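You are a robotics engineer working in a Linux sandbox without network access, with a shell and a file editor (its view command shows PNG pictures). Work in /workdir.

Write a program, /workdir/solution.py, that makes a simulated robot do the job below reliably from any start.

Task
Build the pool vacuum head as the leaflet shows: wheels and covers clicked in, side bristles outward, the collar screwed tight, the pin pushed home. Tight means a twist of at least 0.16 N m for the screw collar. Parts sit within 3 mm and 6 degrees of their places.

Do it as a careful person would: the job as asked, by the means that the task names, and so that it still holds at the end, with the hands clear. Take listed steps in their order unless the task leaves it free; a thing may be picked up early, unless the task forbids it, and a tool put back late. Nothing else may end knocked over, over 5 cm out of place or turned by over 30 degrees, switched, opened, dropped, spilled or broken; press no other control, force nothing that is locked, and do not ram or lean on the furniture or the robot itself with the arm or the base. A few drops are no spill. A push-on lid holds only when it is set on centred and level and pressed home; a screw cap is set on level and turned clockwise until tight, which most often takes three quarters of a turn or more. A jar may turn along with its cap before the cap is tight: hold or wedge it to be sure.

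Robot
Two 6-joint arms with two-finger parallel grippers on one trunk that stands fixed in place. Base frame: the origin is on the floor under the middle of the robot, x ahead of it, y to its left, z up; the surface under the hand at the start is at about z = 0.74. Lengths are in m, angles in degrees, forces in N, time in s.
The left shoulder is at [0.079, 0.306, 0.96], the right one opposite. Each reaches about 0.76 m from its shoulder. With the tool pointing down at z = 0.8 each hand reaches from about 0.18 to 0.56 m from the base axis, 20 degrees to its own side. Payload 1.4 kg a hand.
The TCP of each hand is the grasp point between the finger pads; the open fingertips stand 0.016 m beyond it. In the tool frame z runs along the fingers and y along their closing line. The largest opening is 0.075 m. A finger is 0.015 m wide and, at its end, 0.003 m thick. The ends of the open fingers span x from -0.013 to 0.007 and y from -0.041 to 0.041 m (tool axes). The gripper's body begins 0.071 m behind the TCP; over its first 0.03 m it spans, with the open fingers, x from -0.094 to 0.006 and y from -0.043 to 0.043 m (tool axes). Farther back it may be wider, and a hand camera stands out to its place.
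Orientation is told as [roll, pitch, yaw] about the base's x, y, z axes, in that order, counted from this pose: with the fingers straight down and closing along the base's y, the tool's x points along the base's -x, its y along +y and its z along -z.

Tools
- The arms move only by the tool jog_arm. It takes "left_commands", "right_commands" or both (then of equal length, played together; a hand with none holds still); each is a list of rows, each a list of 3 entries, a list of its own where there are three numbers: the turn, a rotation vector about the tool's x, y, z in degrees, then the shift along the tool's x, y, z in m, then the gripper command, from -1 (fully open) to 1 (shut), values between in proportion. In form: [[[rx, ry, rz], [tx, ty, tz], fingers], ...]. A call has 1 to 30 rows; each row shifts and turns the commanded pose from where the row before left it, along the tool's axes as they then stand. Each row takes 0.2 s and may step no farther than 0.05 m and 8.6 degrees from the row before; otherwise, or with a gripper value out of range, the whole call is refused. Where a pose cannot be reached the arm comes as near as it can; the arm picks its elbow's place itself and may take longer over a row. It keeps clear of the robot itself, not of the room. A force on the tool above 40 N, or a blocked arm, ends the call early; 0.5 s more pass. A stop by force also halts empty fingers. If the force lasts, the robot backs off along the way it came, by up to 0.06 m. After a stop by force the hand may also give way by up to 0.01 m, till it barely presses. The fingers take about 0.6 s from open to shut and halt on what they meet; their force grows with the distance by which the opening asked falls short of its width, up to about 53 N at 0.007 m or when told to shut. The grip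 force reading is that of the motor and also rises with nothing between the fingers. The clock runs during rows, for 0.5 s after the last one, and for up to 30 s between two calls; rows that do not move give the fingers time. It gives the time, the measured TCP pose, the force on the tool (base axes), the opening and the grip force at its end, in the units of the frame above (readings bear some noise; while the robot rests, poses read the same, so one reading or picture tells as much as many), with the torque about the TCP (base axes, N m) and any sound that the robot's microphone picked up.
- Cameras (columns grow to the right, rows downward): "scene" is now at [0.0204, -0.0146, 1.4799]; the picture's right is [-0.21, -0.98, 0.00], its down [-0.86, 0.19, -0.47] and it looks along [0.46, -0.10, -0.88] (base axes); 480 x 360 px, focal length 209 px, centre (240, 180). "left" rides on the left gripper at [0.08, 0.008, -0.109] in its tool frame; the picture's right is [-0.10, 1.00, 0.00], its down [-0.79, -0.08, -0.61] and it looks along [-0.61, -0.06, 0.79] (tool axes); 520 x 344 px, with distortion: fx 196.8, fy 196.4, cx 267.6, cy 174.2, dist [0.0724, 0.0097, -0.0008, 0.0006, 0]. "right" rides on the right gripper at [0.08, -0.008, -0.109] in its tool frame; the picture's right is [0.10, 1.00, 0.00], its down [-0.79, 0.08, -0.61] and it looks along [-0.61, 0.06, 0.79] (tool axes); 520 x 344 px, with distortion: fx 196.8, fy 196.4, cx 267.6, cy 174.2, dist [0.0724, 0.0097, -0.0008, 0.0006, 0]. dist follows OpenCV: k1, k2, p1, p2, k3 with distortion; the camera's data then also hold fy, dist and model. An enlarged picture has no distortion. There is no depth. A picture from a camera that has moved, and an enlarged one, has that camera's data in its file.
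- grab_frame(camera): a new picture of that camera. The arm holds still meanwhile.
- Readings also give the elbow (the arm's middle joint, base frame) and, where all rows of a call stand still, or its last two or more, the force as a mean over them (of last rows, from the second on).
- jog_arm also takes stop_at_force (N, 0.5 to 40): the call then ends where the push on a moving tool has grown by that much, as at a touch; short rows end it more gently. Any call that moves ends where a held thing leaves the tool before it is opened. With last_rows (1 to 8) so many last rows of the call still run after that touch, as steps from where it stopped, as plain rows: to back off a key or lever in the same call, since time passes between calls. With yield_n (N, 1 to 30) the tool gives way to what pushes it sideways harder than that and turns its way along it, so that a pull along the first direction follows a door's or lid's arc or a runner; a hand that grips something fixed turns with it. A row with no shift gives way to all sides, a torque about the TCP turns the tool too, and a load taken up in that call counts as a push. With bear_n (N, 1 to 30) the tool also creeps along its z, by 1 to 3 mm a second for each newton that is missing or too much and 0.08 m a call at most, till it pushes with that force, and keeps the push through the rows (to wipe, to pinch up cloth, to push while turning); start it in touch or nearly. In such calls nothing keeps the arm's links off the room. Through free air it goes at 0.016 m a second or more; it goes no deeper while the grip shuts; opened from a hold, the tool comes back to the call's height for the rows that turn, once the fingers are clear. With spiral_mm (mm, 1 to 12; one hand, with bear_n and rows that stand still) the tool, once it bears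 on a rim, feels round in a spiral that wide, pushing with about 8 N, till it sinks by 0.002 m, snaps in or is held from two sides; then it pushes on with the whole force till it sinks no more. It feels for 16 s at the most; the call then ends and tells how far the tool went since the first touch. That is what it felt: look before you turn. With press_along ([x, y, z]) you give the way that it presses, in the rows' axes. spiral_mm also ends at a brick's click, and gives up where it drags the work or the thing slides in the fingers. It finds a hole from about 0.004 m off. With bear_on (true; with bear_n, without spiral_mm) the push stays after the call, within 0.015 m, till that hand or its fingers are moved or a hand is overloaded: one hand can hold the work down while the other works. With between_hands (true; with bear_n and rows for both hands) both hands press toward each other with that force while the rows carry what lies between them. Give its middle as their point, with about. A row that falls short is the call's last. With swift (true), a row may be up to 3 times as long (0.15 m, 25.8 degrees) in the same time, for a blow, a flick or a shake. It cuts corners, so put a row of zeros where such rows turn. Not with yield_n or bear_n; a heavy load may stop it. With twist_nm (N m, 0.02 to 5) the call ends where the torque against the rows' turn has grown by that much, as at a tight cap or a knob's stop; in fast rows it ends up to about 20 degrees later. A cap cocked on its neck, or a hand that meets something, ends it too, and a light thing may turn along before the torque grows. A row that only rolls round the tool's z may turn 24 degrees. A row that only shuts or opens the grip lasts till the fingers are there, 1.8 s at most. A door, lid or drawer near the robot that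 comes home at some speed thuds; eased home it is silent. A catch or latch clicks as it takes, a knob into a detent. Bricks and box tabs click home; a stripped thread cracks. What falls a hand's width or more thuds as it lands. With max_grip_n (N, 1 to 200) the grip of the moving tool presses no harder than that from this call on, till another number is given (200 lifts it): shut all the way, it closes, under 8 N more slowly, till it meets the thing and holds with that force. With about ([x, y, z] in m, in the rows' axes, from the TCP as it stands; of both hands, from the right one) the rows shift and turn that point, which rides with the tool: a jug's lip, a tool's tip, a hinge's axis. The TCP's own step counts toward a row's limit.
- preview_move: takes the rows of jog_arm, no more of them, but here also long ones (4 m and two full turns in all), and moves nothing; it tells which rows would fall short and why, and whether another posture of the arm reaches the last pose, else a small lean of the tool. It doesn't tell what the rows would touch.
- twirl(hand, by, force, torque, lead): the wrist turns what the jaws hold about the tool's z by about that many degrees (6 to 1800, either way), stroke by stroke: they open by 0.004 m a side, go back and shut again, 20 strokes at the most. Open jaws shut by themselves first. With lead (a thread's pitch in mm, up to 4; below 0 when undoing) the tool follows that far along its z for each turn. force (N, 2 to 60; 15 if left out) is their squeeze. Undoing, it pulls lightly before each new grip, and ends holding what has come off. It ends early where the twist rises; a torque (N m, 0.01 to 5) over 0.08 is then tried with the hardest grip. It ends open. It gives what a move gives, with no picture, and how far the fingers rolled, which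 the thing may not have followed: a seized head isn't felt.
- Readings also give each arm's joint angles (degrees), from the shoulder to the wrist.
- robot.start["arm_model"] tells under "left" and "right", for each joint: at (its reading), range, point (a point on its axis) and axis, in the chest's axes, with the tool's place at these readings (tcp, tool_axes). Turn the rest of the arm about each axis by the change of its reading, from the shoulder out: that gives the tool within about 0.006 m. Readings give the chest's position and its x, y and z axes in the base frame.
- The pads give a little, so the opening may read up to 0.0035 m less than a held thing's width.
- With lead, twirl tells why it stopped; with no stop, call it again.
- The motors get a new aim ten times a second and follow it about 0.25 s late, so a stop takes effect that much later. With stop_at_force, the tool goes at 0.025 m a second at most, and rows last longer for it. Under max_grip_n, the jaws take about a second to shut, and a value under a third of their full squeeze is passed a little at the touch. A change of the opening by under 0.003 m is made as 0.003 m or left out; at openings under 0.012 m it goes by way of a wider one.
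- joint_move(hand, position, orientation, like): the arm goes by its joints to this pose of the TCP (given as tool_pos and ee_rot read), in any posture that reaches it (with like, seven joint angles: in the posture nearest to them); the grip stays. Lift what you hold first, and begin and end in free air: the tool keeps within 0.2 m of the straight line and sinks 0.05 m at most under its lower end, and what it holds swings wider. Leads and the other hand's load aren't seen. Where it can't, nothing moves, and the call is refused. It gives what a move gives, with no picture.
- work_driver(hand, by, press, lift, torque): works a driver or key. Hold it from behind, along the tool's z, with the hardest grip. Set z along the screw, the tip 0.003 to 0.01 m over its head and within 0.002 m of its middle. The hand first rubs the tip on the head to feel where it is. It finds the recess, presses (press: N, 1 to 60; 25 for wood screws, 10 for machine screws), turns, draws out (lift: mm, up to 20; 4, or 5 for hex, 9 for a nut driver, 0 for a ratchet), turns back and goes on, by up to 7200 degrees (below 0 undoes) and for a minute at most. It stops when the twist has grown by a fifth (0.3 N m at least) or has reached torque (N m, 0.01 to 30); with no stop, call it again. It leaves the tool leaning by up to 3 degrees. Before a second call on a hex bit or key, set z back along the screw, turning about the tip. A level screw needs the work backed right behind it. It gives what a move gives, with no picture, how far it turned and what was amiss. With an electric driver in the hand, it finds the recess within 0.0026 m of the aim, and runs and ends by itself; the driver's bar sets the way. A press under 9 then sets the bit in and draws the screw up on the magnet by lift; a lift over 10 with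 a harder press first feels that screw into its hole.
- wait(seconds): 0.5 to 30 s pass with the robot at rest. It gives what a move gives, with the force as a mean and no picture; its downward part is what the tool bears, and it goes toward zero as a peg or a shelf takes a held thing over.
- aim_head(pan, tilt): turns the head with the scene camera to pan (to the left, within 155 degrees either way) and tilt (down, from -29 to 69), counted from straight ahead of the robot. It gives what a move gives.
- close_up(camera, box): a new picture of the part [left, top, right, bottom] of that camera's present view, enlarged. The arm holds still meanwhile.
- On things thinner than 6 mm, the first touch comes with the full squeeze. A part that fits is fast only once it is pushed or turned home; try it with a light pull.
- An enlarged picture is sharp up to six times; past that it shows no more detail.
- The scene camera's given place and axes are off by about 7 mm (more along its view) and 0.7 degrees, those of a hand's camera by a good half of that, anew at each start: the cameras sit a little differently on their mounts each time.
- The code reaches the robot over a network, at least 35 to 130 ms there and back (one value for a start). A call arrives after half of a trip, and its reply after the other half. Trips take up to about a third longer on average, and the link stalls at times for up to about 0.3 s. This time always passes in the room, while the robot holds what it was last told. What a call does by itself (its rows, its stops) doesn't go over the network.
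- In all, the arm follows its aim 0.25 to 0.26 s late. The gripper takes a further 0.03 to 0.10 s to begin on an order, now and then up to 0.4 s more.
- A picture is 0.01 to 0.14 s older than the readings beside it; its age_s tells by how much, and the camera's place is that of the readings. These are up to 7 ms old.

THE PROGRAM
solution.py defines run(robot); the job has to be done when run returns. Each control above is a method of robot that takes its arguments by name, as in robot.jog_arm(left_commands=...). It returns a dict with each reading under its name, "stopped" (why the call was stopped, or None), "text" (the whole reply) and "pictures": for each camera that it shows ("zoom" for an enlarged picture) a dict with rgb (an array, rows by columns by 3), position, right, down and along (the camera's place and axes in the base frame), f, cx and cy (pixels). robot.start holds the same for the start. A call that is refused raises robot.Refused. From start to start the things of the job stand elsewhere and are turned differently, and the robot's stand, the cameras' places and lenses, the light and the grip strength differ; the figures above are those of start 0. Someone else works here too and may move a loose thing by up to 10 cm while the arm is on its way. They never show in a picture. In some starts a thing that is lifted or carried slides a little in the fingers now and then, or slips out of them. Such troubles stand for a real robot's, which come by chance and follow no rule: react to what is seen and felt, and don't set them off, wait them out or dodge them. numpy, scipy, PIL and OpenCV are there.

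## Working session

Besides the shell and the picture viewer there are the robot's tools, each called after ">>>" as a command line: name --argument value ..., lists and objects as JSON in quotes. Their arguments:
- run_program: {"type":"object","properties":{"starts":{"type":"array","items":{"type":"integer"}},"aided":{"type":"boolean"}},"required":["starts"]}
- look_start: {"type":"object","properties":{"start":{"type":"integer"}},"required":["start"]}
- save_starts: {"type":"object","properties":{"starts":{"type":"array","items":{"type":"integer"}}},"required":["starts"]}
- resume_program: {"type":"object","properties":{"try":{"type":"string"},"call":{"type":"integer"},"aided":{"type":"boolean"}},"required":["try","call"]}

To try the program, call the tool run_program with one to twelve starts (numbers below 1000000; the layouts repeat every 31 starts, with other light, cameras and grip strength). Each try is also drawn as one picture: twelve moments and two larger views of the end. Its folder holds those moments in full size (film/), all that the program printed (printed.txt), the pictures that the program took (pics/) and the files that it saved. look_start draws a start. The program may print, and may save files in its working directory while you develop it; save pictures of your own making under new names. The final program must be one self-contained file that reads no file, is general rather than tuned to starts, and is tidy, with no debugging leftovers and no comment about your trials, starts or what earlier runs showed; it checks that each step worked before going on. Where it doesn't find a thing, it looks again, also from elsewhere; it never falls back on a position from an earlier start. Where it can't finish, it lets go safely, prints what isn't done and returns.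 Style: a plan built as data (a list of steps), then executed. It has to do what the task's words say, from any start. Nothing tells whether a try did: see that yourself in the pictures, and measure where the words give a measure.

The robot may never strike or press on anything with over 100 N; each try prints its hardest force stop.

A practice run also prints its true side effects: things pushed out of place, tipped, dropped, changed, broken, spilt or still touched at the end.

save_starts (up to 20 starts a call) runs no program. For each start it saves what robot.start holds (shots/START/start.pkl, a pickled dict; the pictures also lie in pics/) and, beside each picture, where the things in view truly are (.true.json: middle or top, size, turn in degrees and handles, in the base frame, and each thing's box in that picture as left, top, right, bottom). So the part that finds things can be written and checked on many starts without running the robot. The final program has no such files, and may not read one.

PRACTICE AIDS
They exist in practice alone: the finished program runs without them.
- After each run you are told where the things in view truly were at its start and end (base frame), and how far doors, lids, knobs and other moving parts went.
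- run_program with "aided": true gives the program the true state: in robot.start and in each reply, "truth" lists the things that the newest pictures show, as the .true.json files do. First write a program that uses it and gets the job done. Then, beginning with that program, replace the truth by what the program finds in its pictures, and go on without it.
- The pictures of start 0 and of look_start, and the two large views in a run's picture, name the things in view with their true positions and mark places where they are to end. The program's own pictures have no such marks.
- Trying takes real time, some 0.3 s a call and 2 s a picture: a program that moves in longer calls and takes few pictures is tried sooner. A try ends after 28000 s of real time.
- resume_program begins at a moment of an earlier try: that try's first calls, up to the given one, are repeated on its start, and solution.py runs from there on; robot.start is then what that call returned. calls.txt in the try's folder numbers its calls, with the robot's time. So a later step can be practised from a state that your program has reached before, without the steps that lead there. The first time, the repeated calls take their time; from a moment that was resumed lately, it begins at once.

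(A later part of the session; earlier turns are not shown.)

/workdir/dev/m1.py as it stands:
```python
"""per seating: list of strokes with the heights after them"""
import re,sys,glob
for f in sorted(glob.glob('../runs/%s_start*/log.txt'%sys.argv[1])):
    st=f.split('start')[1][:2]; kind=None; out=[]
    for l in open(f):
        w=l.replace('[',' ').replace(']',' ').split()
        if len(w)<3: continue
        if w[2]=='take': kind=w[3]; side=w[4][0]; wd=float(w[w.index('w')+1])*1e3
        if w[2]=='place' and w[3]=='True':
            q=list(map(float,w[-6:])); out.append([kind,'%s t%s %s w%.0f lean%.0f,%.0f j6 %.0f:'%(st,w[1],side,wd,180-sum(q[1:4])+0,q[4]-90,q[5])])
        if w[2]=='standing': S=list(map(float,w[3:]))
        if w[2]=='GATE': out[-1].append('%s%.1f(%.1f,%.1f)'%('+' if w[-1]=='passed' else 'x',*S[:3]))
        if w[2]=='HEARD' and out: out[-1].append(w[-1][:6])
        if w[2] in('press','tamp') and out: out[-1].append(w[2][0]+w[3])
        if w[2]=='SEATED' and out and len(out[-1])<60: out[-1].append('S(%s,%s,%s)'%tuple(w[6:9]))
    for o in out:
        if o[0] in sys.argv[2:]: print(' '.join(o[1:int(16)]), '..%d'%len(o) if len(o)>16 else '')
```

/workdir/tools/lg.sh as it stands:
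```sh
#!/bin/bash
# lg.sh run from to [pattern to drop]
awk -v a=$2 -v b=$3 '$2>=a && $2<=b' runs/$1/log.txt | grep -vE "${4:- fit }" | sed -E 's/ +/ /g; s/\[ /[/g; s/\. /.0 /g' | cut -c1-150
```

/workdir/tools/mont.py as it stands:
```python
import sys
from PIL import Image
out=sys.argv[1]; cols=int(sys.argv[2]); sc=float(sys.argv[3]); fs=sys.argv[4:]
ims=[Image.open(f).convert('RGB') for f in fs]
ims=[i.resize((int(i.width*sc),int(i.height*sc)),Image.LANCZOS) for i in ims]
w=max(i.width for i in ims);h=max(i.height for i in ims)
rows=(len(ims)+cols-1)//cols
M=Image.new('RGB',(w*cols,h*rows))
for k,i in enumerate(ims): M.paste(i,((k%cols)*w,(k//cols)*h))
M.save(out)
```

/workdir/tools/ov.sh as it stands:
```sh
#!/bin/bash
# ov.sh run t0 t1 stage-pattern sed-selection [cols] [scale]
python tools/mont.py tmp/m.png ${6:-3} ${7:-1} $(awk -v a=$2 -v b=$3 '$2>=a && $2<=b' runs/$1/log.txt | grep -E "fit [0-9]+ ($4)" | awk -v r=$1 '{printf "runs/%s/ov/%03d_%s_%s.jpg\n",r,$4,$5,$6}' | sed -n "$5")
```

```bash
cd /workdir/dev; python m1.py 017 fork pin | cut -c1-420; cd ..; for s in 31 32 35 37 42 44; do echo $s $(grep -E "STATE (08|18|17)" runs/017_start$s/log.txt | tr -s ' '); done
```

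```text
31 t1550 r w28 lean3,-7 j6 -50: x46.1(0.9,0.5) +36.1(-3.6,-0.5) x16.5(0.4,-0.3) x16.2(-0.0,0.2) x15.6(-0.1,0.6) x15.6(0.1,0.5) x15.5(-0.6,0.4) x15.6(0.6,0.5) x15.4(-0.5,0.4) x15.5(0.6,0.5) x15.5(1.1,0.4) x15.1(1.0,0.5) x15.7(-0.5,0.1) +10.2(0.4,0.2) ..18
31 t2014 r w15 lean-2,-12 j6 97: x32.1(-1.3,-23.2) x27.8(-0.9,-0.4) x28.8(-1.3,-1.5) x29.0(0.2,-0.9) x28.8(1.2,0.9) x29.2(-1.4,-2.8) x29.4(1.4,-2.0) x29.4(-2.8,-0.1) x29.0(-1.2,2.8) x29.5(1.2,-0.1) x29.6(-0.8,-4.1) x29.8(-3.4,-3.2) x30.1(0.5,1.0) x29.2(1.5,-3.3) ..22
31 t2272 r w15 lean-1,-10 j6 98: x33.9(-0.9,-23.0) x28.4(-0.4,0.3) x28.8(-0.6,-0.8) x29.0(-0.4,-1.2) x29.2(-0.1,0.2) x29.3(-2.4,-2.8) x29.4(1.5,-2.9) x29.4(-2.8,0.1) x29.6(0.7,0.4) x29.7(-1.3,1.7) x29.1(-1.3,-3.8) x29.3(1.4,-0.7) x29.4(1.2,2.5) x29.5(-2.6,2.4) ..22
31 t2525 r w15 lean3,-43 j6 -81: +25.8(-0.3,-0.8) +19.7(0.0,0.2) S(0.5,-6.2,-0.2) S(0.5,-6.,-0.3) S(-0.1,-0.9,-0.1) 
32 t887 r w28 lean18,-6 j6 -18: +35.7(-3.4,-0.6) +8.1(-0.4,-0.6) p6 S(-0.2,0.4,-0.4) 
33 t665 r w28 lean9,-8 j6 -38: x45.4(0.4,0.6) x44.6(0.3,0.8) x44.5(0.7,-1.6) +38.1(-2.9,-0.4) x15.8(0.5,0.4) x15.3(0.9,0.5) x15.7(1.2,0.5) x16.1(0.5,0.1) x14.5(1.0,0.7) x16.7(-0.5,-0.1) x16.0(1.4,0.4) x15.7(0.9,1.0) +11.3(-0.2,0.8) p6 ..17
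33 t1091 r w15 lean10,-30 j6 106: x28.2(-1.3,0.5) x28.1(-1.2,-0.2) +24.4(-1.4,0.4) x21.5(-0.3,0.8) x21.7(-0.5,0.3) +19.2(0.1,-1.1) S(-0.,-9.6,0.) S(-0.,-9.6,0.) S(0.2,-0.4,-2.) 
35 t1003 r w28 lean24,3 j6 16: x43.1(-0.7,-0.6) x43.6(-3.0,-1.8) +36.4(-2.6,-0.8) x16.2(1.3,-0.4) x15.2(1.0,-0.5) x15.0(0.8,-0.2) x15.3(-1.5,-0.0) x15.0(0.4,-0.8) x15.2(0.0,-0.5) x15.4(-0.9,-1.0) x16.5(-0.2,-0.8) x15.8(1.0,-0.8) x15.7(0.7,-0.8) +11.1(-0.1,-1.0) ..18
35 t1544 r w15 lean22,-40 j6 -65: x33.2(4.9,-0.1) +24.6(-1.3,-0.7) x21.8(-0.4,-0.9) x21.8(0.2,-0.3) x25.8(0.0,-0.3) x21.1(0.1,-0.2) x21.6(0.6,0.8) x22.8(0.1,0.7) x23.3(0.1,0.5) x23.6(0.5,0.8) x25.5(1.1,0.7) x23.8(0.1,0.3) x22.7(0.1,0.4) x24.8(0.7,0.1) ..22
35 t1977 r w15 lean12,-30 j6 105: x28.8(-0.4,0.4) x28.9(0.6,2.7) x29.0(-0.5,-0.1) x29.0(0.3,0.9) x29.0(-1.8,0.9) x29.0(-2.2,-1.4) x29.0(-0.5,2.8) x29.1(-2.5,-4.2) x29.2(3.5,1.2) x29.2(0.3,2.7) x29.4(2.8,-1.9) x29.4(3.6,-0.8) x29.3(0.8,1.1) x29.2(-2.6,3.4) ..22
35 t2366 r w15 lean12,-30 j6 105: +23.3(-3.2,1.1) x22.6(-4.3,-2.7) +28.6(6.3,-0.3) +22.6(-3.1,0.7) x22.2(2.2,1.0) x22.7(11.7,2.5) x21.0(-0.1,0.9) x23.0(-0.2,1.5) x22.3(0.2,-0.2) x23.4(3.4,2.7) x23.5(3.3,3.0) x23.5(1.2,-0.9) x23.8(0.5,4.3) x24.0(-4.8,-0.5) ..20
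37 t765 r w28 lean29,1 j6 1: +37.5(-1.5,-0.4) x16.1(0.5,-0.1) +5.7(-0.3,-0.2) p6 S(-0.1,-0.,-0.1) 
37 t958 l w15 lean2,2 j6 -53: +26.0(1.6,-0.2) x24.6(0.1,0.3) x25.8(0.7,-1.1) x25.0(-2.0,-1.3) x24.6(1.2,-1.3) x24.6(0.6,-0.3) x23.5(-1.7,-1.8) x23.5(0.4,2.0) x23.6(-3.3,-1.1) x23.8(3.3,0.7) x23.3(-1.4,0.9) x23.6(1.2,-4.2) x23.9(5.0,2.8) x23.5(3.5,-2.0) ..22
37 t1281 l w15 lean1,3 j6 -52: x27.6(-0.4,1.0) x28.9(-0.8,0.3) x31.4(2.8,3.0) x28.8(-0.1,-0.2) x29.5(-2.6,1.8) x29.8(1.4,0.6) x29.6(2.1,3.4) x29.9(-2.6,0.3) x30.1(1.4,-2.8) x29.8(3.3,0.6) x30.0(-1.3,-2.5) x30.3(-0.2,4.8) x30.0(-0.9,0.4) x30.3(1.3,-0.7) ..17
37 t1624 l w15 lean-5,10 j6 -49: x28.8(1.1,1.0) x29.2(0.3,0.5) x29.8(-0.7,4.3) x29.9(0.4,0.9) x29.9(0.9,-0.5) x29.9(-4.0,11.7) 
44 t1097 r w28 lean6,-11 j6 -60: +39.4(-1.2,-0.6) x14.7(0.4,0.5) +10.6(-0.2,-0.1) p6 S(-0.3,-0.3,-1.) 
44 t1242 r w15 lean24,-35 j6 -52: x32.5(1.4,-1.2) +26.7(-2.4,0.4) x24.0(-1.7,-0.4) x23.2(-1.4,-1.0) x23.4(-1.4,-0.4) x23.3(-1.2,-1.4) x24.8(0.9,1.2) x22.7(-1.2,-1.8) x24.8(-1.9,1.5) x24.1(-1.8,-0.7) x23.8(-1.4,1.3) +29.0(1.6,-3.5) +25.2(-2.2,-1.0) +29.6(2.0,-7.2) ..22
44 t1622 r w15 lean26,-37 j6 -51: x33.1(1.2,-2.4) x30.6(0.9,-1.9) +25.2(-2.9,-0.0) x23.8(-2.4,-1.4) x24.2(-2.5,-1.6) x23.7(-2.6,-0.8) x23.5(-2.6,-0.6) +30.1(2.4,-4.8) +26.3(-2.5,-0.6) +30.2(1.6,-3.4) +25.4(-2.9,-0.6) x23.8(-2.9,-1.4) x23.7(-2.8,-1.0) x23.7(-2.9,0.1) ..22
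44 t2021 r w15 lean25,-37 j6 -52: x33.4(5.2,-1.6) x28.1(-0.8,-1.1) x32.0(2.3,-1.3) +26.6(-1.7,0.3) x24.2(-1.2,-0.8) x23.4(-1.2,-0.4) x24.2(-0.3,1.2) +19.9(-0.3,-1.4) S(0.3,-11.8,-0.3) S(0.4,-12.2,-0.3) S(0.6,-0.5,-1.7) 
31 415 684 STATE 08 746 1142 STATE 17 936 1529 STATE 18
32 404 671 STATE 08 531 869 STATE 17
35 295 519 STATE 08 541 982 STATE 17
37 239 435 STATE 08 454 742 STATE 17
42 403 703 STATE 08
44 259 480 STATE 08 384 673 STATE 17 573 1074 STATE 18
```

```bash
cd /workdir; t=$(grep "STEP 20" runs/017_start44/log.txt | awk '{print $2}'); tools/lg.sh 017_start44 $t $((t+260)) | head -70; tools/ov.sh 017_start44 $((t+25)) $((t+260)) "held" '1p;3p;6p;9p;12p;15p' 3
```

```text
 650 1180 deck 0.51 [-0.3 2.7 -0.7 -0.0 0.2 0.2]
 650 1180 SEATED fork 0.57 0.58 [-0.3 -0.3 -1.0 -0.4 -0.3 -0.2] [-0.2 -0.5 -0.7] 
 650 1180 STATE 19
 650 1180 choose [8.6] True
 656 1194 take pin right 8.6 at [374.0 -440.8 747.0 ] w 0.0152 q [-20.1 39.3 104.9 34.8 90.2 -33.4]
 662 1202 trim 2 [0.0 -1.2 0.0 -0.2 -0.1 0.4]
 663 1204 grip 15.2 15.2 53.4
 665 1206 held 0.52 [-1.4 -0.0 1.1 0.4 3.0 -0.5] w 15.2
 665 1206 place False [480.1 -375.0 760.8] q [-5.4 46.6 90.4 42.9 87.6 -94.3]
 671 1218 choose [4.6] True
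 676 1229 take pin right 4.5 at [481.0 -375.0 750.4] w 0.0152 q [1.1 47.8 91.6 40.7 130.2 92.9]
 682 1238 trim 2 [0.0 -0.7 0.0 1.4 1.3 -0.5]
 683 1240 grip 15.2 15.2 52.7
 685 1242 held 0.61 [-0.3 -0.0 0.6 0.2 1.5 -0.2] w 15.2
 685 1242 place True [401.7 -37.6 800.7] q [29.0 32.0 111.0 12.5 54.9 -51.5]
 690 1252 standing 41.0 [0.8 108.8] [-0.5 -1.0 -0.3]
 693 1256 deck 0.53 [0.4 -2.6 0.4 -0.1 -0.7 -0.3]
 693 1256 standing 35.5 [6.6 -1.8] [0.1 0.7 -1.2]
 700 1267 trim 7 [-1.3 0.0 0.0 -0.1 0.0 -0.2]
 702 1269 standing 32.5 [1.4 -1.2] [-0.6 1.2 -0.9]
 702 1269 GATE 30 aim [0.0 0.] BLOCKED farther -1.7
 709 1280 trim 7 [-1.7 0.3 0.0 0.2 0.0 -0.5]
 711 1282 standing 26.7 [-2.4 0.4] [-0.6 0.8 -0.0 ]
 711 1282 GATE 30 aim [0.0 0.2] passed
 723 1301 trim 11 [-1.5 -0.5 0.0 -2.1 0.0 0.1]
 725 1303 standing 24.0 [-1.7 -0.4] [-0.6 0.3 0.2]
 725 1303 GATE 23.6 aim [0.0 0.2] BLOCKED farther -2.0
 737 1322 trim 11 [-0.9 -0.3 0.0 -1.5 0.0 0.1]
 739 1324 standing 23.2 [-1.4 -1.0 ] [-0.9 -0.1 0.2]
 739 1324 GATE 23.6 aim [0.2 0.4] BLOCKED farther -1.7
 751 1342 trim 11 [-1.5 0.1 0.0 -1.7 0.0 0.1]
 753 1344 standing 23.4 [-1.4 -0.4] [-1.0 -0.0 0.2]
 753 1344 GATE 23.6 aim [0.6 0.6] BLOCKED farther -1.6
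 765 1362 trim 11 [-1.1 -0.3 0.0 -1.9 0.0 -0.0 ]
 767 1364 standing 23.3 [-1.2 -1.4] [-0.9 0.1 0.1]
 767 1364 GATE 23.6 aim [1.2 -0.2] BLOCKED farther -1.4
 771 1371 trim 4 [-0.8 -0.4 0.0 0.5 0.0 0.0 ]
 773 1373 standing 24.8 [0.9 1.2] [-1.0 -0.4 -0.2]
 773 1373 GATE 23.6 aim [-0.6 2.0 ] BLOCKED farther -2.2
 785 1391 trim 11 [-1.2 1.1 0.0 -2.9 0.0 -0.1]
 787 1393 standing 22.7 [-1.2 -1.8] [-0.4 0.5 0.0 ]
 787 1393 GATE 23.6 aim [0.4 -2.4] BLOCKED farther -1.6
 792 1401 trim 5 [-0.7 0.1 0.0 -0.3 0.0 0.0 ]
 794 1403 standing 24.8 [-1.9 1.5] [-0.7 0.5 0.0 ]
 794 1403 GATE 23.6 aim [-2.2 1.8] BLOCKED farther -2.4
 806 1422 trim 11 [0.3 0.5 0.0 -4.0 0.0 -0.2]
 808 1424 standing 24.1 [-1.8 -0.7] [-1.0 0.4 -0.0 ]
 808 1424 GATE 23.6 aim [2.6 1.0 ] BLOCKED farther -2.7
```

View /workdir/tmp/m.png

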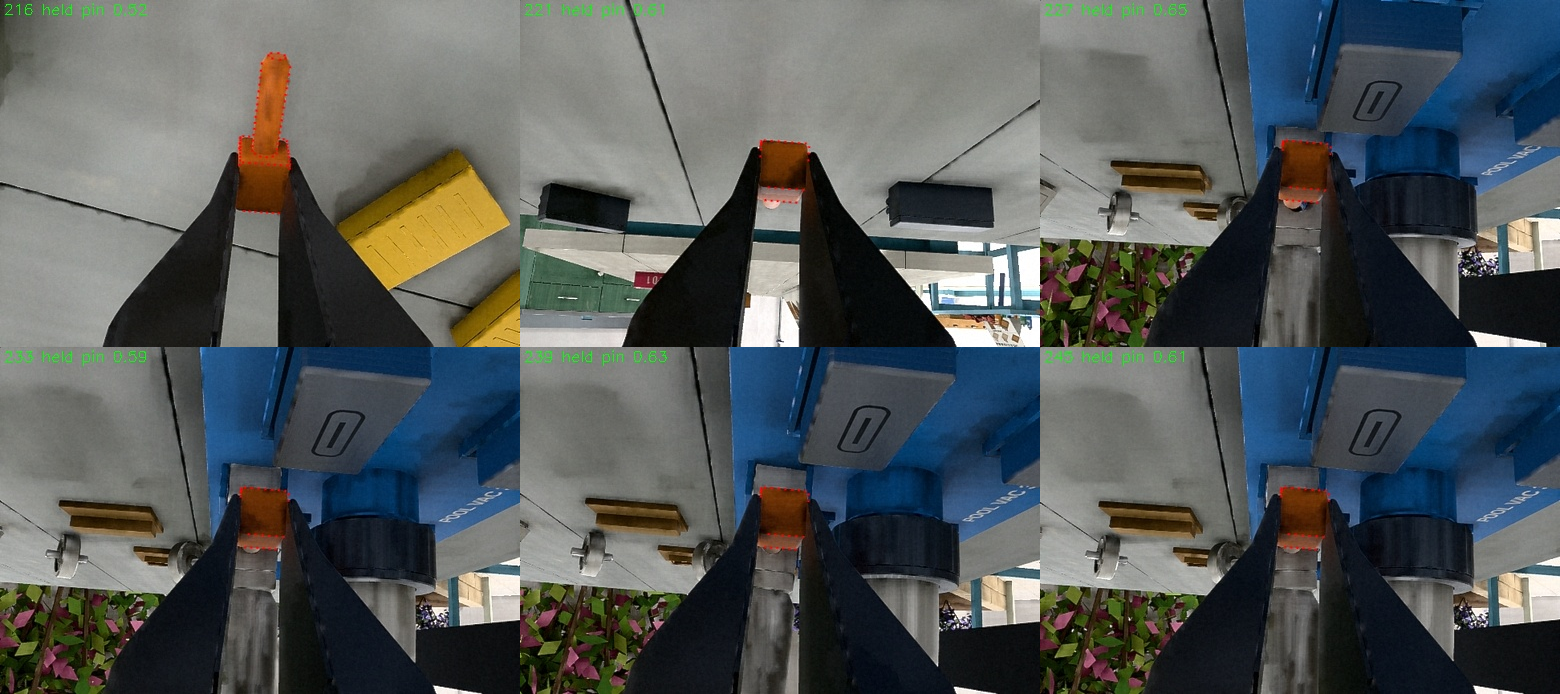

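```bash
cd /workdir/dev; python m1.py 017 weight | cut -c1-230; echo; python m1.py 017 brush ring swivel collar| cut -c1-230
```

```text
31 t249 l w30 lean32,-14 j6 -25: +2.1(-0.1,0.7) p6 S(-0.3,0.1,-0.5) 
31 t296 l w30 lean40,-24 j6 -29: x4.1(-0.7,-0.9) x4.1(-0.2,-0.5) +1.3(-0.4,-2.2) p6 S(-0.,0.,-0.5) 
31 t376 l w30 lean6,-2 j6 -32: +2.2(-0.2,0.3) p6 S(-0.2,-0.1,-1.6) 
31 t421 l w30 lean12,-7 j6 -40: 
31 t473 l w30 lean13,-8 j6 -40: x4.3(-0.7,0.4) x4.9(0.1,0.4) x5.1(-0.2,0.0) x4.9(1.0,0.4) x5.0(-0.5,-0.9) x5.8(-2.0,1.4) x4.5(1.0,-2.1) x5.3(1.1,2.4) x4.6(3.4,-0.4) x5.4(-2.8,-1.0) x4.8(-0.9,-3.0) x4.6(-1.0,3.1) x5.8(-4.3,1.4) x4.
31 t660 l w30 lean13,-8 j6 -40: +2.3(-0.4,0.4) p6 S(-0.1,-0.1,-1.6) 
32 t249 l w30 lean30,-16 j6 -31: +-0.1(0.0,0.4) p6 S(0.1,0.3,-0.3) 
32 t324 l w30 lean36,-26 j6 -34: x4.0(-0.0,0.4) +0.9(0.1,-0.9) p6 S(0.3,0.1,-0.2) 
32 t404 l w30 lean4,-1 j6 -45: +0.7(-0.3,-0.0) p6 S(-0.2,0.3,-1.1) 
32 t451 l w30 lean-5,6 j6 -36: x2.8(-0.9,0.4) x3.2(-0.4,-0.3) x6.0(0.7,-0.2) x1.9(-1.2,1.3) x8.3(1.9,-1.1) x6.5(-2.3,-0.7) x4.7(0.3,1.3) x5.2(-0.6,-3.2) x3.9(2.2,0.8) x6.9(-1.7,0.1) x4.7(1.3,-1.7) x5.2(1.2,2.4) x5.1(-3.3,2.7) x4.9
32 t650 l w30 lean5,-1 j6 -38: +1.5(-0.8,0.3) p6 S(-0.4,0.3,-0.8) 
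33 t243 l w30 lean10,-9 j6 -27: +0.6(-0.5,0.8) p6 S(-0.2,0.3,-0.6) 
33 t295 l w30 lean17,-16 j6 -33: +0.7(-0.4,0.1) p6 S(-0.4,0.3,-0.5) 
33 t352 l w30 lean-9,3 j6 -31: x3.5(0.1,0.7) +1.1(-0.7,1.0) p6 S(-0.1,0.2,-0.7) 
33 t402 l w30 lean13,-20 j6 -47: x5.1(0.7,1.0) +0.0(-0.3,-0.2) p6 S(-0.2,0.4,-0.6) 
35 t258 r w30 lean-2,7 j6 -59: x4.0(-0.3,-1.7) x3.6(2.2,1.5) x4.8(-2.1,-1.1) +0.1(-0.2,-0.1) p6 S(0.3,0.1,0.2) 
35 t400 r w30 lean5,-2 j6 -57: +0.5(-0.8,-0.0) p6 S(-0.4,-0.3,-0.9) 
35 t450 l w30 lean10,-9 j6 -57: +0.2(-0.6,0.3) p6 S(-0.3,0.4,-0.9) 
35 t496 l w30 lean3,-2 j6 -50: +1.5(-0.6,0.3) p6 S(-0.3,0.4,-0.5) 
37 t242 l w30 lean4,-2 j6 -48: +0.5(-0.5,0.4) p6 S(-0.2,0.3,-0.7) 
37 t294 l w30 lean4,-1 j6 -41: +0.5(-0.2,-0.1) p6 S(0.,0.1,-0.6) 
37 t343 l w30 lean3,-23 j6 93: x2.6(-0.7,-0.8) x8.9(3.1,0.7) x9.0(2.1,-1.5) +1.1(-0.4,-1.1) p6 S(-0.2,-2.1,1.7) 
37 t410 l w30 lean8,-20 j6 -73: +-0.0(-0.3,-0.4) p6 S(-0.2,0.2,-0.9) 
38 t381 l w30 lean7,-7 j6 -39: +-0.7(-0.8,0.2) p6 S(-0.1,-0.3,-1.4) 
38 t473 l w30 lean19,-23 j6 -46: +1.0(-0.5,-0.2) p6 S(0.1,-0.1,-0.8) 
38 t530 l w30 lean0,-1 j6 -51: x3.6(-0.5,0.7) +0.5(-0.9,1.0) p6 S(-0.3,-0.2,-2.2) 
38 t590 l w30 lean13,-38 j6 -65: +-0.0(-0.3,0.1) p6 S(-0.,-0.1,-0.8) 
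40 t410 l w30 lean-1,1 j6 -35: x4.2(-0.1,2.5) x2.4(-0.6,1.0) x6.9(0.4,-1.2) +0.9(0.2,0.4) p6 S(0.1,0.,-1.3) 
40 t513 l w30 lean6,-6 j6 -43: x3.4(-0.3,0.8) +0.7(-0.2,0.8) p6 S(-0.,-0.1,-0.8) 
40 t619 l w30 lean0,-1 j6 -50: x4.5(0.0,0.3) +0.4(-0.6,-0.0) p6 S(-0.3,0.,-1.3) 
40 t666 l w30 lean11,-28 j6 -65: +1.9(-0.5,-0.2) p6 S(0.1,0.1,-0.8) 
42 t390 l w30 lean3,-7 j6 -40: x4.8(0.5,1.4) x6.2(0.8,1.6) x3.9(-0.8,-2.1) +1.6(-0.3,1.0) p6 S(-0.1,0.1,-0.7) 
42 t515 l w30 lean10,-16 j6 -48: +1.4(-0.4,1.0) p6 S(-0.3,0.1,-0.5) 
42 t579 l w30 lean-12,7 j6 -50: x3.3(-1.4,1.5) +0.8(-0.9,0.7) p6 S(-0.2,0.1,-0.9) 
42 t679 l w30 lean-6,1 j6 -58: +0.9(-0.5,0.0) p6 S(-0.3,0.3,-1.) 
44 t260 l w30 lean-2,1 j6 -36: +0.4(-0.4,0.2) p6 S(-0.2,0.3,-0.4) 
44 t318 l w30 lean8,-6 j6 -44: +0.4(-0.3,0.4) p6 S(-0.3,0.2,-0.8) 
44 t369 l w30 lean12,-14 j6 -53: +0.4(-0.7,-0.6) p6 S(-0.4,0.2,-0.5) 
44 t452 l w30 lean0,-1 j6 -56: +0.2(-0.2,-0.3) p6 S(-0.2,0.3,-0.8) 
49 t387 l w30 lean4,-3 j6 -44: x4.0(0.8,0.3) +0.6(-0.6,0.5) p6 S(-0.4,0.5,-0.4) 
49 t454 l w30 lean17,-16 j6 -52: x3.4(-0.3,1.0) x5.8(0.9,-0.3) +0.3(-0.4,0.9) p6 S(-0.4,0.2,-0.1) 
49 t521 l w30 lean6,-14 j6 104: +-0.3(-0.5,0.5) p6 S(-0.4,0.,0.6) 
49 t626 l w30 lean11,-20 j6 -70: x4.5(-0.4,1.2) +0.1(-0.3,0.2) p6 S(-0.2,0.4,-0.7) 

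31 t720 l w43 lean20,-12 j6 -32: +8.4(-0.4,1.6) S(-0.4,0.1,2.7) S(-0.3,-0.,2.5) S(-0.4,0.,2.4) 
31 t777 l w38 lean6,19 j6 -97: +6.6(0.3,0.4) p6 S(0.,-0.2,3.3) t15 t24 S(-0.3,-0.1,3.8) t15 t24 S(-0.,0.,3.7) t15 t24 S(-0.,-0.1,3.5) t15 t24 ..31
31 t1095 r w55 lean-5,11 j6 -80: +70.0(-1.5,-2.1) +49.9(-1.9,-1.7) p4 S(0.1,-0.,14.4) S(-0.1,0.,14.4) S(0.,0.,14.) S(-0.1,-0.,14.3) S(-0.,-0.1,13.7) S(0.,-0.1,13.1) S(-0.,-0.1,12.6) S(-0.1,-0.,12.2) S(-0.,-0.1,11.6) S(-0.1,-0.1,11
32 t700 l w43 lean14,16 j6 51: +11.3(0.2,0.4) S(-0.,-0.2,-0.7) 
32 t762 r w38 lean-4,-9 j6 79: +4.1(-0.9,0.4) p6 S(-0.3,0.3,2.4) 
32 t807 r w55 lean-3,0 j6 -98: +68.8(-1.3,-1.6) +48.0(-1.6,-1.6) p4 S(0.1,0.1,14.6) S(-0.1,-0.1,14.5) S(0.,0.,14.6) 
33 t457 l w43 lean7,-22 j6 -67: +8.8(0.2,1.2) S(-0.,-0.3,2.7) S(0.,-0.1,3.1) S(0.,-0.2,2.9) 
33 t528 r w38 lean3,-0 j6 -57: +4.8(-0.1,-1.9) p6 S(-0.2,-0.4,3.) t15 t24 S(-0.4,-0.2,2.5) 
33 t591 r w55 lean3,-0 j6 -86: +69.6(-0.8,-1.1) +50.7(-1.5,-1.5) p4 S(-0.,0.,14.9) S(0.1,0.1,14.8) S(0.,-0.1,15.) 
35 t604 r w38 lean18,37 j6 69: x9.7(-0.5,0.7) x12.8(1.0,0.1) +5.3(-1.0,-0.2) p6 S(-0.,-0.3,-1.6) 
35 t731 r w55 lean6,-14 j6 85: 
37 t456 l w43 lean3,-9 j6 -86: +7.9(-0.3,0.6) S(0.3,-0.1,-0.5) 
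37 t501 l w38 lean-2,-8 j6 67: +6.2(-1.1,0.2) p6 S(0.1,-0.2,3.2) t15 t24 S(0.1,0.2,2.8) t15 t24 S(-0.,0.3,2.8) t15 t24 S(-0.2,0.4,2.7) t15 t24 ..17
37 t679 l w55 lean2,11 j6 -77: +73.3(-1.0,0.2) x53.9(-0.0,0.5) +53.3(-1.1,0.7) p4 S(0.,0.1,14.9) S(-0.,0.1,15.1) S(0.,-0.1,14.5) 
38 t1013 l w57 lean-3,1 j6 -64: +16.2(-0.3,-0.5) p10 p18 S(0.,0.1,0.6) 
38 t1086 r w57 lean1,-0 j6 -60: +16.6(0.0,0.1) p10 p18 S(0.,-0.,1.1) 
40 t1108 l w17 lean9,5 j6 18: +14.4(-1.4,0.3) p10 p18 S(-0.3,0.1,1.3) 
40 t1212 r w57 lean1,-12 j6 107: +13.3(-0.4,-0.2) p10 p18 S(0.,0.4,0.9) 
42 t1156 l w57 lean-5,0 j6 -67: x18.2(0.1,0.5) +12.5(-0.1,-0.1) p10 p18 S(0.1,0.1,1.2) 
42 t1280 r w57 lean-2,-3 j6 -61: +12.6(-0.4,-2.0) p10 p18 S(-0.1,-0.,1.1) 
44 t500 l w43 lean-2,-8 j6 -91: +9.9(0.3,0.9) S(0.4,-0.5,2.5) S(0.5,-0.5,2.2) 
44 t565 l w38 lean-1,-8 j6 92: +4.1(-0.9,-0.4) p6 S(-0.4,-0.2,2.3) 
44 t624 r w55 lean1,-1 j6 -95: +70.4(-1.4,-0.8) +48.2(-1.1,-2.3) p4 S(0.1,-0.1,14.8) S(-0.,-0.,13.9) S(-0.1,-0.1,14.3) S(-0.2,-0.,13.9) S(-0.2,0.,13.5) S(-0.2,-0.1,13.) S(-0.2,-0.1,12.5) S(-0.2,-0.1,12.1) S(-0.2,-0.1,11.6) S(-0.2,
49 t1205 l w57 lean5,-10 j6 -78: x15.9(-0.0,-0.8) x18.1(-0.2,1.2) x24.5(3.1,-1.7) x18.4(-0.1,0.3) x23.9(3.1,-1.3) x19.5(-0.1,-0.6) x22.2(2.3,-0.8) x18.6(-0.1,-1.3) x19.3(0.3,-0.8) x20.0(0.0,-0.4) x22.4(3.1,-0.1) x19.1(-0.2,-0.7) x
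```

```bash
cd /workdir; for s in 31 44; do grep -E "stroke|halted|SEATED collar|best hold|deck moved|HEARD" runs/017_start$s/log.txt | sed -E 's/ +/ /g; s/\[ /[/g' | awk '/SEATED/{printf " z%s",$9; next} /deck moved/{print " deck",$5,$6,$10; next} /halted/{printf "HALT "; next} {printf "%s",$0}' | cut -c1-200 | tail -24; echo; done; grep STOPPED runs/017_start44/log.txt | tail -2 | cut -c1-400
```

```text
 462 745 best hold inf left [56. 59.3 53.3 68.1 92.6 116. ] [56. 59.3 53.3 68.1 92.6 116. ] 466 750 best hold inf left [56.1 59.3 53.3 68.1 92.7 116. ] [56.1 59.3 53.3 68.1 92.7 116. ] 504 808 best ho
 769 1190 stroke 1 w 55.0 [0.7 -1.1 -0.2 0.5 -1. -59.3] [-0.22, -0.11, 0.07] [1.5 1.4 -0.9] z13.7 deck [-0.2 0. 0.
 778 1209 stroke 2 w 54.8 [0.3 -0.7 -0.6 0.4 -0.8 -59.4] [0.13, -0.15, 0.03] [1.3 0.7 0.2] z13.1 deck [-0.2 0.7 0.
 788 1230 stroke 3 w 54.4 [0.5 -1.2 -0.4 0.2 -0.8 -59.4] [0.09, -0.14, 0.04] [1.6 0.7 0.5] z12.6 deck [-0.1 -0.3 -0.
 798 1251 stroke 4 w 55.2 [-0.1 -0.5 -0.6 0.3 -0.5 -59.5] [0.1, -0.16, 0.01] [-0.1 -0.6 1.1] z12.2 deck [-0.2 0.6 0.1]
 809 1273 stroke 5 w 54.8 [0.2 -0.7 -0.6 0.2 -0.2 -59.1] [0.13, -0.12, 0.06] [-0.3 -1.4 0.9] z11.6 deck [-0.3 0.7 0.2]
 818 1291 stroke 6 w 54.6 [0.4 -0.5 -0.5 0.3 -0.3 -59.3] [-0.18, 0.0, 0.08] [1.4 0.6 0.2] z11.3 deck [-0.2 0.3 -0.
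 827 1311 stroke 7 w 55.0 [0.6 -1.6 -0.7 0.5 -0.9 -59.4] [-0.05, -0.03, 0.03] [2.3 1.2 0.2] z10.8 deck [0. 0.5 0.
 836 1331 stroke 8 w 54.4 [0.6 -1.8 -0.3 0.3 -0.6 -59.8] [-0.03, 0.07, 0.05] [1.8 0.7 0.9] z10.4 deck [0.2 -0.2 0.
 845 1351 stroke 9 w 54.8 [0.2 -0.5 -0.7 -0.2 0.4 -59.2] [0.21, -0.04, 0.03] [2. 0.9 0.9] z9.9 deck [-0.4 0.8 0.1]
 854 1370 stroke 10 w 55.0 [-0.1 -1. -0.6 0.2 -0.6 -59.5] [-0.09, -0.04, 0.01] [-1.7 -0.7 -0.8] z9.4 deck [-0. 0.2 0.
 863 1389 stroke 11 w 54.4 [0.1 -1.2 -0.6 0.2 -0.5 -59.1] [0.07, -0.2, 0.08] [-0.2 -0.9 0.1] z8.9 deck [0.2 -0.3 0.
 872 1407 stroke 12 w 54.8 [0.2 -0.5 -0.5 0.2 -0.2 -59.9] [0.01, -0.07, 0.0] [2.8 0.6 0.8] z8.4 deck [-0. 0.3 0.2]
 882 1428 stroke 13 w 55.0 [0.4 -1.1 -0.7 0. 0.3 -59.5] [0.08, 0.03, 0.01] [2.3 1. -0.6] z7.7 deck [-0.1 0.3 -0.
 892 1448 stroke 14 w 54.4 [0.4 -0.7 -0.5 -0.2 -0.1 -58.9] [0.23, -0.23, 0.03] [1.2 0. -0.9] z7.4 deck [-0.1 0. -0.1]
 901 1467 stroke 15 w 55.2 [0.5 -1.7 -0.3 0.2 -0.5 -59.2] [-0.01, -0.17, 0.13] [0.6 -0.5 1.5] z6.8 deck [0.5 0.5 0.1]
 911 1488 stroke 16 w 54.8 [0.3 -0.8 -0.5 -0.1 0.6 -59.7] [0.23, 0.0, 0.06] [-0.4 -0.7 0.1] z6.4 deck [-0.4 1.1 0.2]
 921 1508 stroke 17 w 54.6 [0.6 -1.3 -0.5 0.1 -0.1 -58.2] [0.17, -0.04, 0.22] [1.3 -0.8 -0.2] z5.9 deck [-0. 0.7 -0.
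HALT  931 1523 stroke 18 w 55.2 [-0.8 1.1 -0.4 0.1 -0.2 -11.6] [-0.01, -0.11, 0.09] [-2.7 -1.9 0.1] z5.9 deck [-0.4 0.4 0.1]

 292 530 best hold inf left [43. 37.4 93.5 54.6 95.2 116. ] [43. 37.4 93.5 54.6 95.2 116. ] z14.8 380 668 best hold inf left [43. 36.6 93.5 55.4 95.1 116. ] [43. 36.6 93.5 55.4 95.1 116. ] z13.9 384 6
 406 723 stroke 1 w 54.7 [0.1 -0.3 -0.6 0.2 0.1 -59.3] [0.05, 0.0, 0.05] [1.1 1.9 -0.1] z13.9 deck [0.3 0.1 0.1]
HALT  417 745 stroke 2 w 55.1 [-0.6 0.3 -0.7 -0.4 -0. -51.9] [0.09, 0.01, 0.0] [0.1 -0.4 0.7] z13.5 deck [-0.4 0.5 0.2]
 426 763 stroke 3 w 54.7 [-0.1 0.2 -0.4 0.3 -0. -59.5] [-0.04, -0.01, 0.08] [0.5 0.6 -0.3] z13. deck [-0.7 0.8 0.2]
 435 784 stroke 4 w 55.1 [-0.1 -0.5 -0.4 0.1 0.2 -59.6] [-0.14, 0.13, 0.03] [-0.7 -0.2 0.4] z12.5 deck [0.1 0. 0.2]
 444 804 stroke 5 w 54.3 [0.4 -0.9 -0.5 0.2 -0. -59.5] [0.12, 0.05, 0.08] [3.8 2.3 0.5] z12.1 deck [-0.9 1.1 0.3]
 453 825 stroke 6 w 55.1 [0.2 -1.6 -0.7 0.4 -0.8 -59.3] [0.0, 0.05, 0.12] [4.2 3. 1.3] z11.6 deck [-0.6 0.7 0.2]
 462 845 stroke 7 w 54.7 [0.1 -1.9 -0.5 0.6 -0.5 -59.5] [-0.1, 0.02, 0.09] [2.1 2.2 -0.1] z11. deck [-1.9 1.3 0.4]
HALT  472 864 stroke 8 w 54.3 [1.1 -1.9 -0.4 0.5 -0.9 -51.5] [-0.03, 0.0, -0.04] [0.7 1.7 0.3] z10.6 deck [-0.2 0. 0.1]
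 482 885 stroke 9 w 54.7 [-0.3 -0.2 -0.2 0.1 0.2 -59.2] [0.28, -0.1, 0.03] [-0.3 -1.4 -0.9] z10.1 deck [0.2 0.3 0.2]
 492 905 stroke 10 w 54.7 [-0.2 -1.7 -0.6 0.3 -0.9 -59.3] [0.14, -0.09, 0.02] [-1.7 -2.2 -0.2] z9.2 deck [-0.5 0.2 0.2]
 501 924 stroke 11 w 55.1 [-0.2 -1.1 -0.7 0.4 -0.3 -59.5] [0.09, -0.08, 0.06] [-0.6 -1.6 -0.6] z8.7 deck [-0.4 0.2 0.2]
 510 945 stroke 12 w 54.3 [-0.3 -1.3 -0.7 0.5 -0.5 -59.4] [-0.12, -0.14, 0.09] [-3. -3.3 -0.7] z8.5 deck [-0.5 0.3 0.1]
HALT  520 966 stroke 13 w 54.7 [0.9 -1.8 -0.5 0.5 -0.8 -59.6] [-0.13, 0.1, 0.0] [0.2 0.8 0.2] z7.7 deck [0.1 0.5 0.1]
 530 988 stroke 14 w 55.1 [-0.9 0.5 -0.6 0. -0.3 -59.2] [0.23, 0.04, 0.06] [0.9 -1.2 0.6] z7.5 deck [-1.3 1.1 0.3]
 539 1009 stroke 15 w 54.3 [0.4 -1.6 -0.6 0.6 -0.5 -59.9] [-0.07, -0.07, 0.02] [0.9 1.4 0. ] z7.3 deck [-0.6 0.3 0.2]
 549 1028 stroke 16 w 54.7 [-1.1 0.2 -0.7 0. -0.4 -58.7] [0.57, -0.22, 0.07] [-1. -2.7 0. ] z6.5 deck [-0.7 1. 0.2]
 558 1051 stroke 17 w 54.7 [-0.2 -0.7 -0.6 0.7 -0.3 -59.6] [-0.06, 0.12, 0.09] [2.4 0.3 1. ] z6.1 deck [-1.5 1.5 0.4]
HALT  568 1068 stroke 18 w 54.3 [-0.2 0.3 -0.5 0.6 -0.7 -23.1] [-0.29, -0.02, -0.01] [-0.5 0.2 -0.3] z6.3 deck [-0.3 0.2 0.1]

 519   966 STOPPED stopped in row 26 (right hand): the torque grew by the amount asked; the commanded pose is now the measured one | time: 965.5 left_tool_pos: [-0.0037, 0.5401, 0.976] left_ee_rot: [0.0, -5.0, 105.0] left_wrist_force: [0.9, 0.0, -0.4] left_moment: [0.0, 0.03, -0.02] left_gripper_width: 0.0521 left_grasp_force: 0.1 left_joint angles: [-104.9, -0.2, 0.0, 105.0, 70.2, 90.1, 0.2] left
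 567  1067 STOPPED stopped in row 12 (right hand): the torque grew by the amount asked; the commanded pose is now the measured one | time: 1067.0 left_tool_pos: [-0.0037, 0.5401, 0.976] left_ee_rot: [0.0, -5.0, 105.0] left_wrist_force: [1.6, -0.4, -0.3] left_moment: [-0.04, -0.01, 0.01] left_gripper_width: 0.0521 left_grasp_force: 0.0 left_joint angles: [-104.9, -0.2, 0.0, 105.0, 70.2, 90.1, 0.2] 
```

```bash
cd /workdir; for f in runs/01[2-7]_*/log.txt; do awk -v f=$(echo $f | cut -d/ -f2) '$3=="take"{k=$4; n++} $3=="grip"{t=$2; g=$0; c=$1} /left the tool|has slipped/ && $3=="TROUBLE" {print f, k, "take#" n, "dt", $2-t, "calls", $1-c, substr($0,12,50)} END{printf "%s:%d ", f, n > "/dev/stderr"}' $f; done 2>tmp/a.txt; cat tmp/a.txt; echo; grep -hE "^ *[0-9]+ +[0-9]+ held" runs/01[5-7]_*/log.txt | tr -d '[]' | awk '{m=0; for(i=5;i<=7;i++) if($i*$i>m) m=$i*$i; if(m>9) print}' | wc -l
```

```text
014_start34 weight take#7 dt 10 calls 5 TROUBLE Halted('stopped in row 16 (left hand): the
014_start34 weight take#13 dt 7 calls 4 TROUBLE Halted('stopped in row 16 (left hand): the
017_start31 weight take#4 dt 6 calls 4 TROUBLE Halted('stopped in row 10 (left hand): the
017_start35 collar take#8 dt 12 calls 5 TROUBLE Halted('stopped in row 16 (right hand): th
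017_start42 weight take#4 dt 3 calls 2 TROUBLE Halted('stopped in row 7 (left hand): the 
017_start49 weight take#6 dt 3 calls 2 TROUBLE Halted('stopped in row 7 (left hand): the 
012_start31:3 012_start33:1 012_start40:10 012_start49:2 013_start31:2 013_start33:2 013_start34:1 013_start35:2 013_start40:1 013_start49:1 014_start31:8 014_start33:7 014_start34:23 014_start35:3 014_start40:18 014_start49:26 015_start31:0 015_start33:0 015_start34:0 015_start40:0 016_start32:0 016_start36:0 016_start39:0 016_start42:0 016_start44:0 016_start46:0 016_start48:0 016_start50:0 017_start31:14 017_start32:9 017_start33:10 017_start35:11 017_start37:12 017_start38:15 017_start40:17 017_start42:17 017_start44:13 017_start49:22 
7
```

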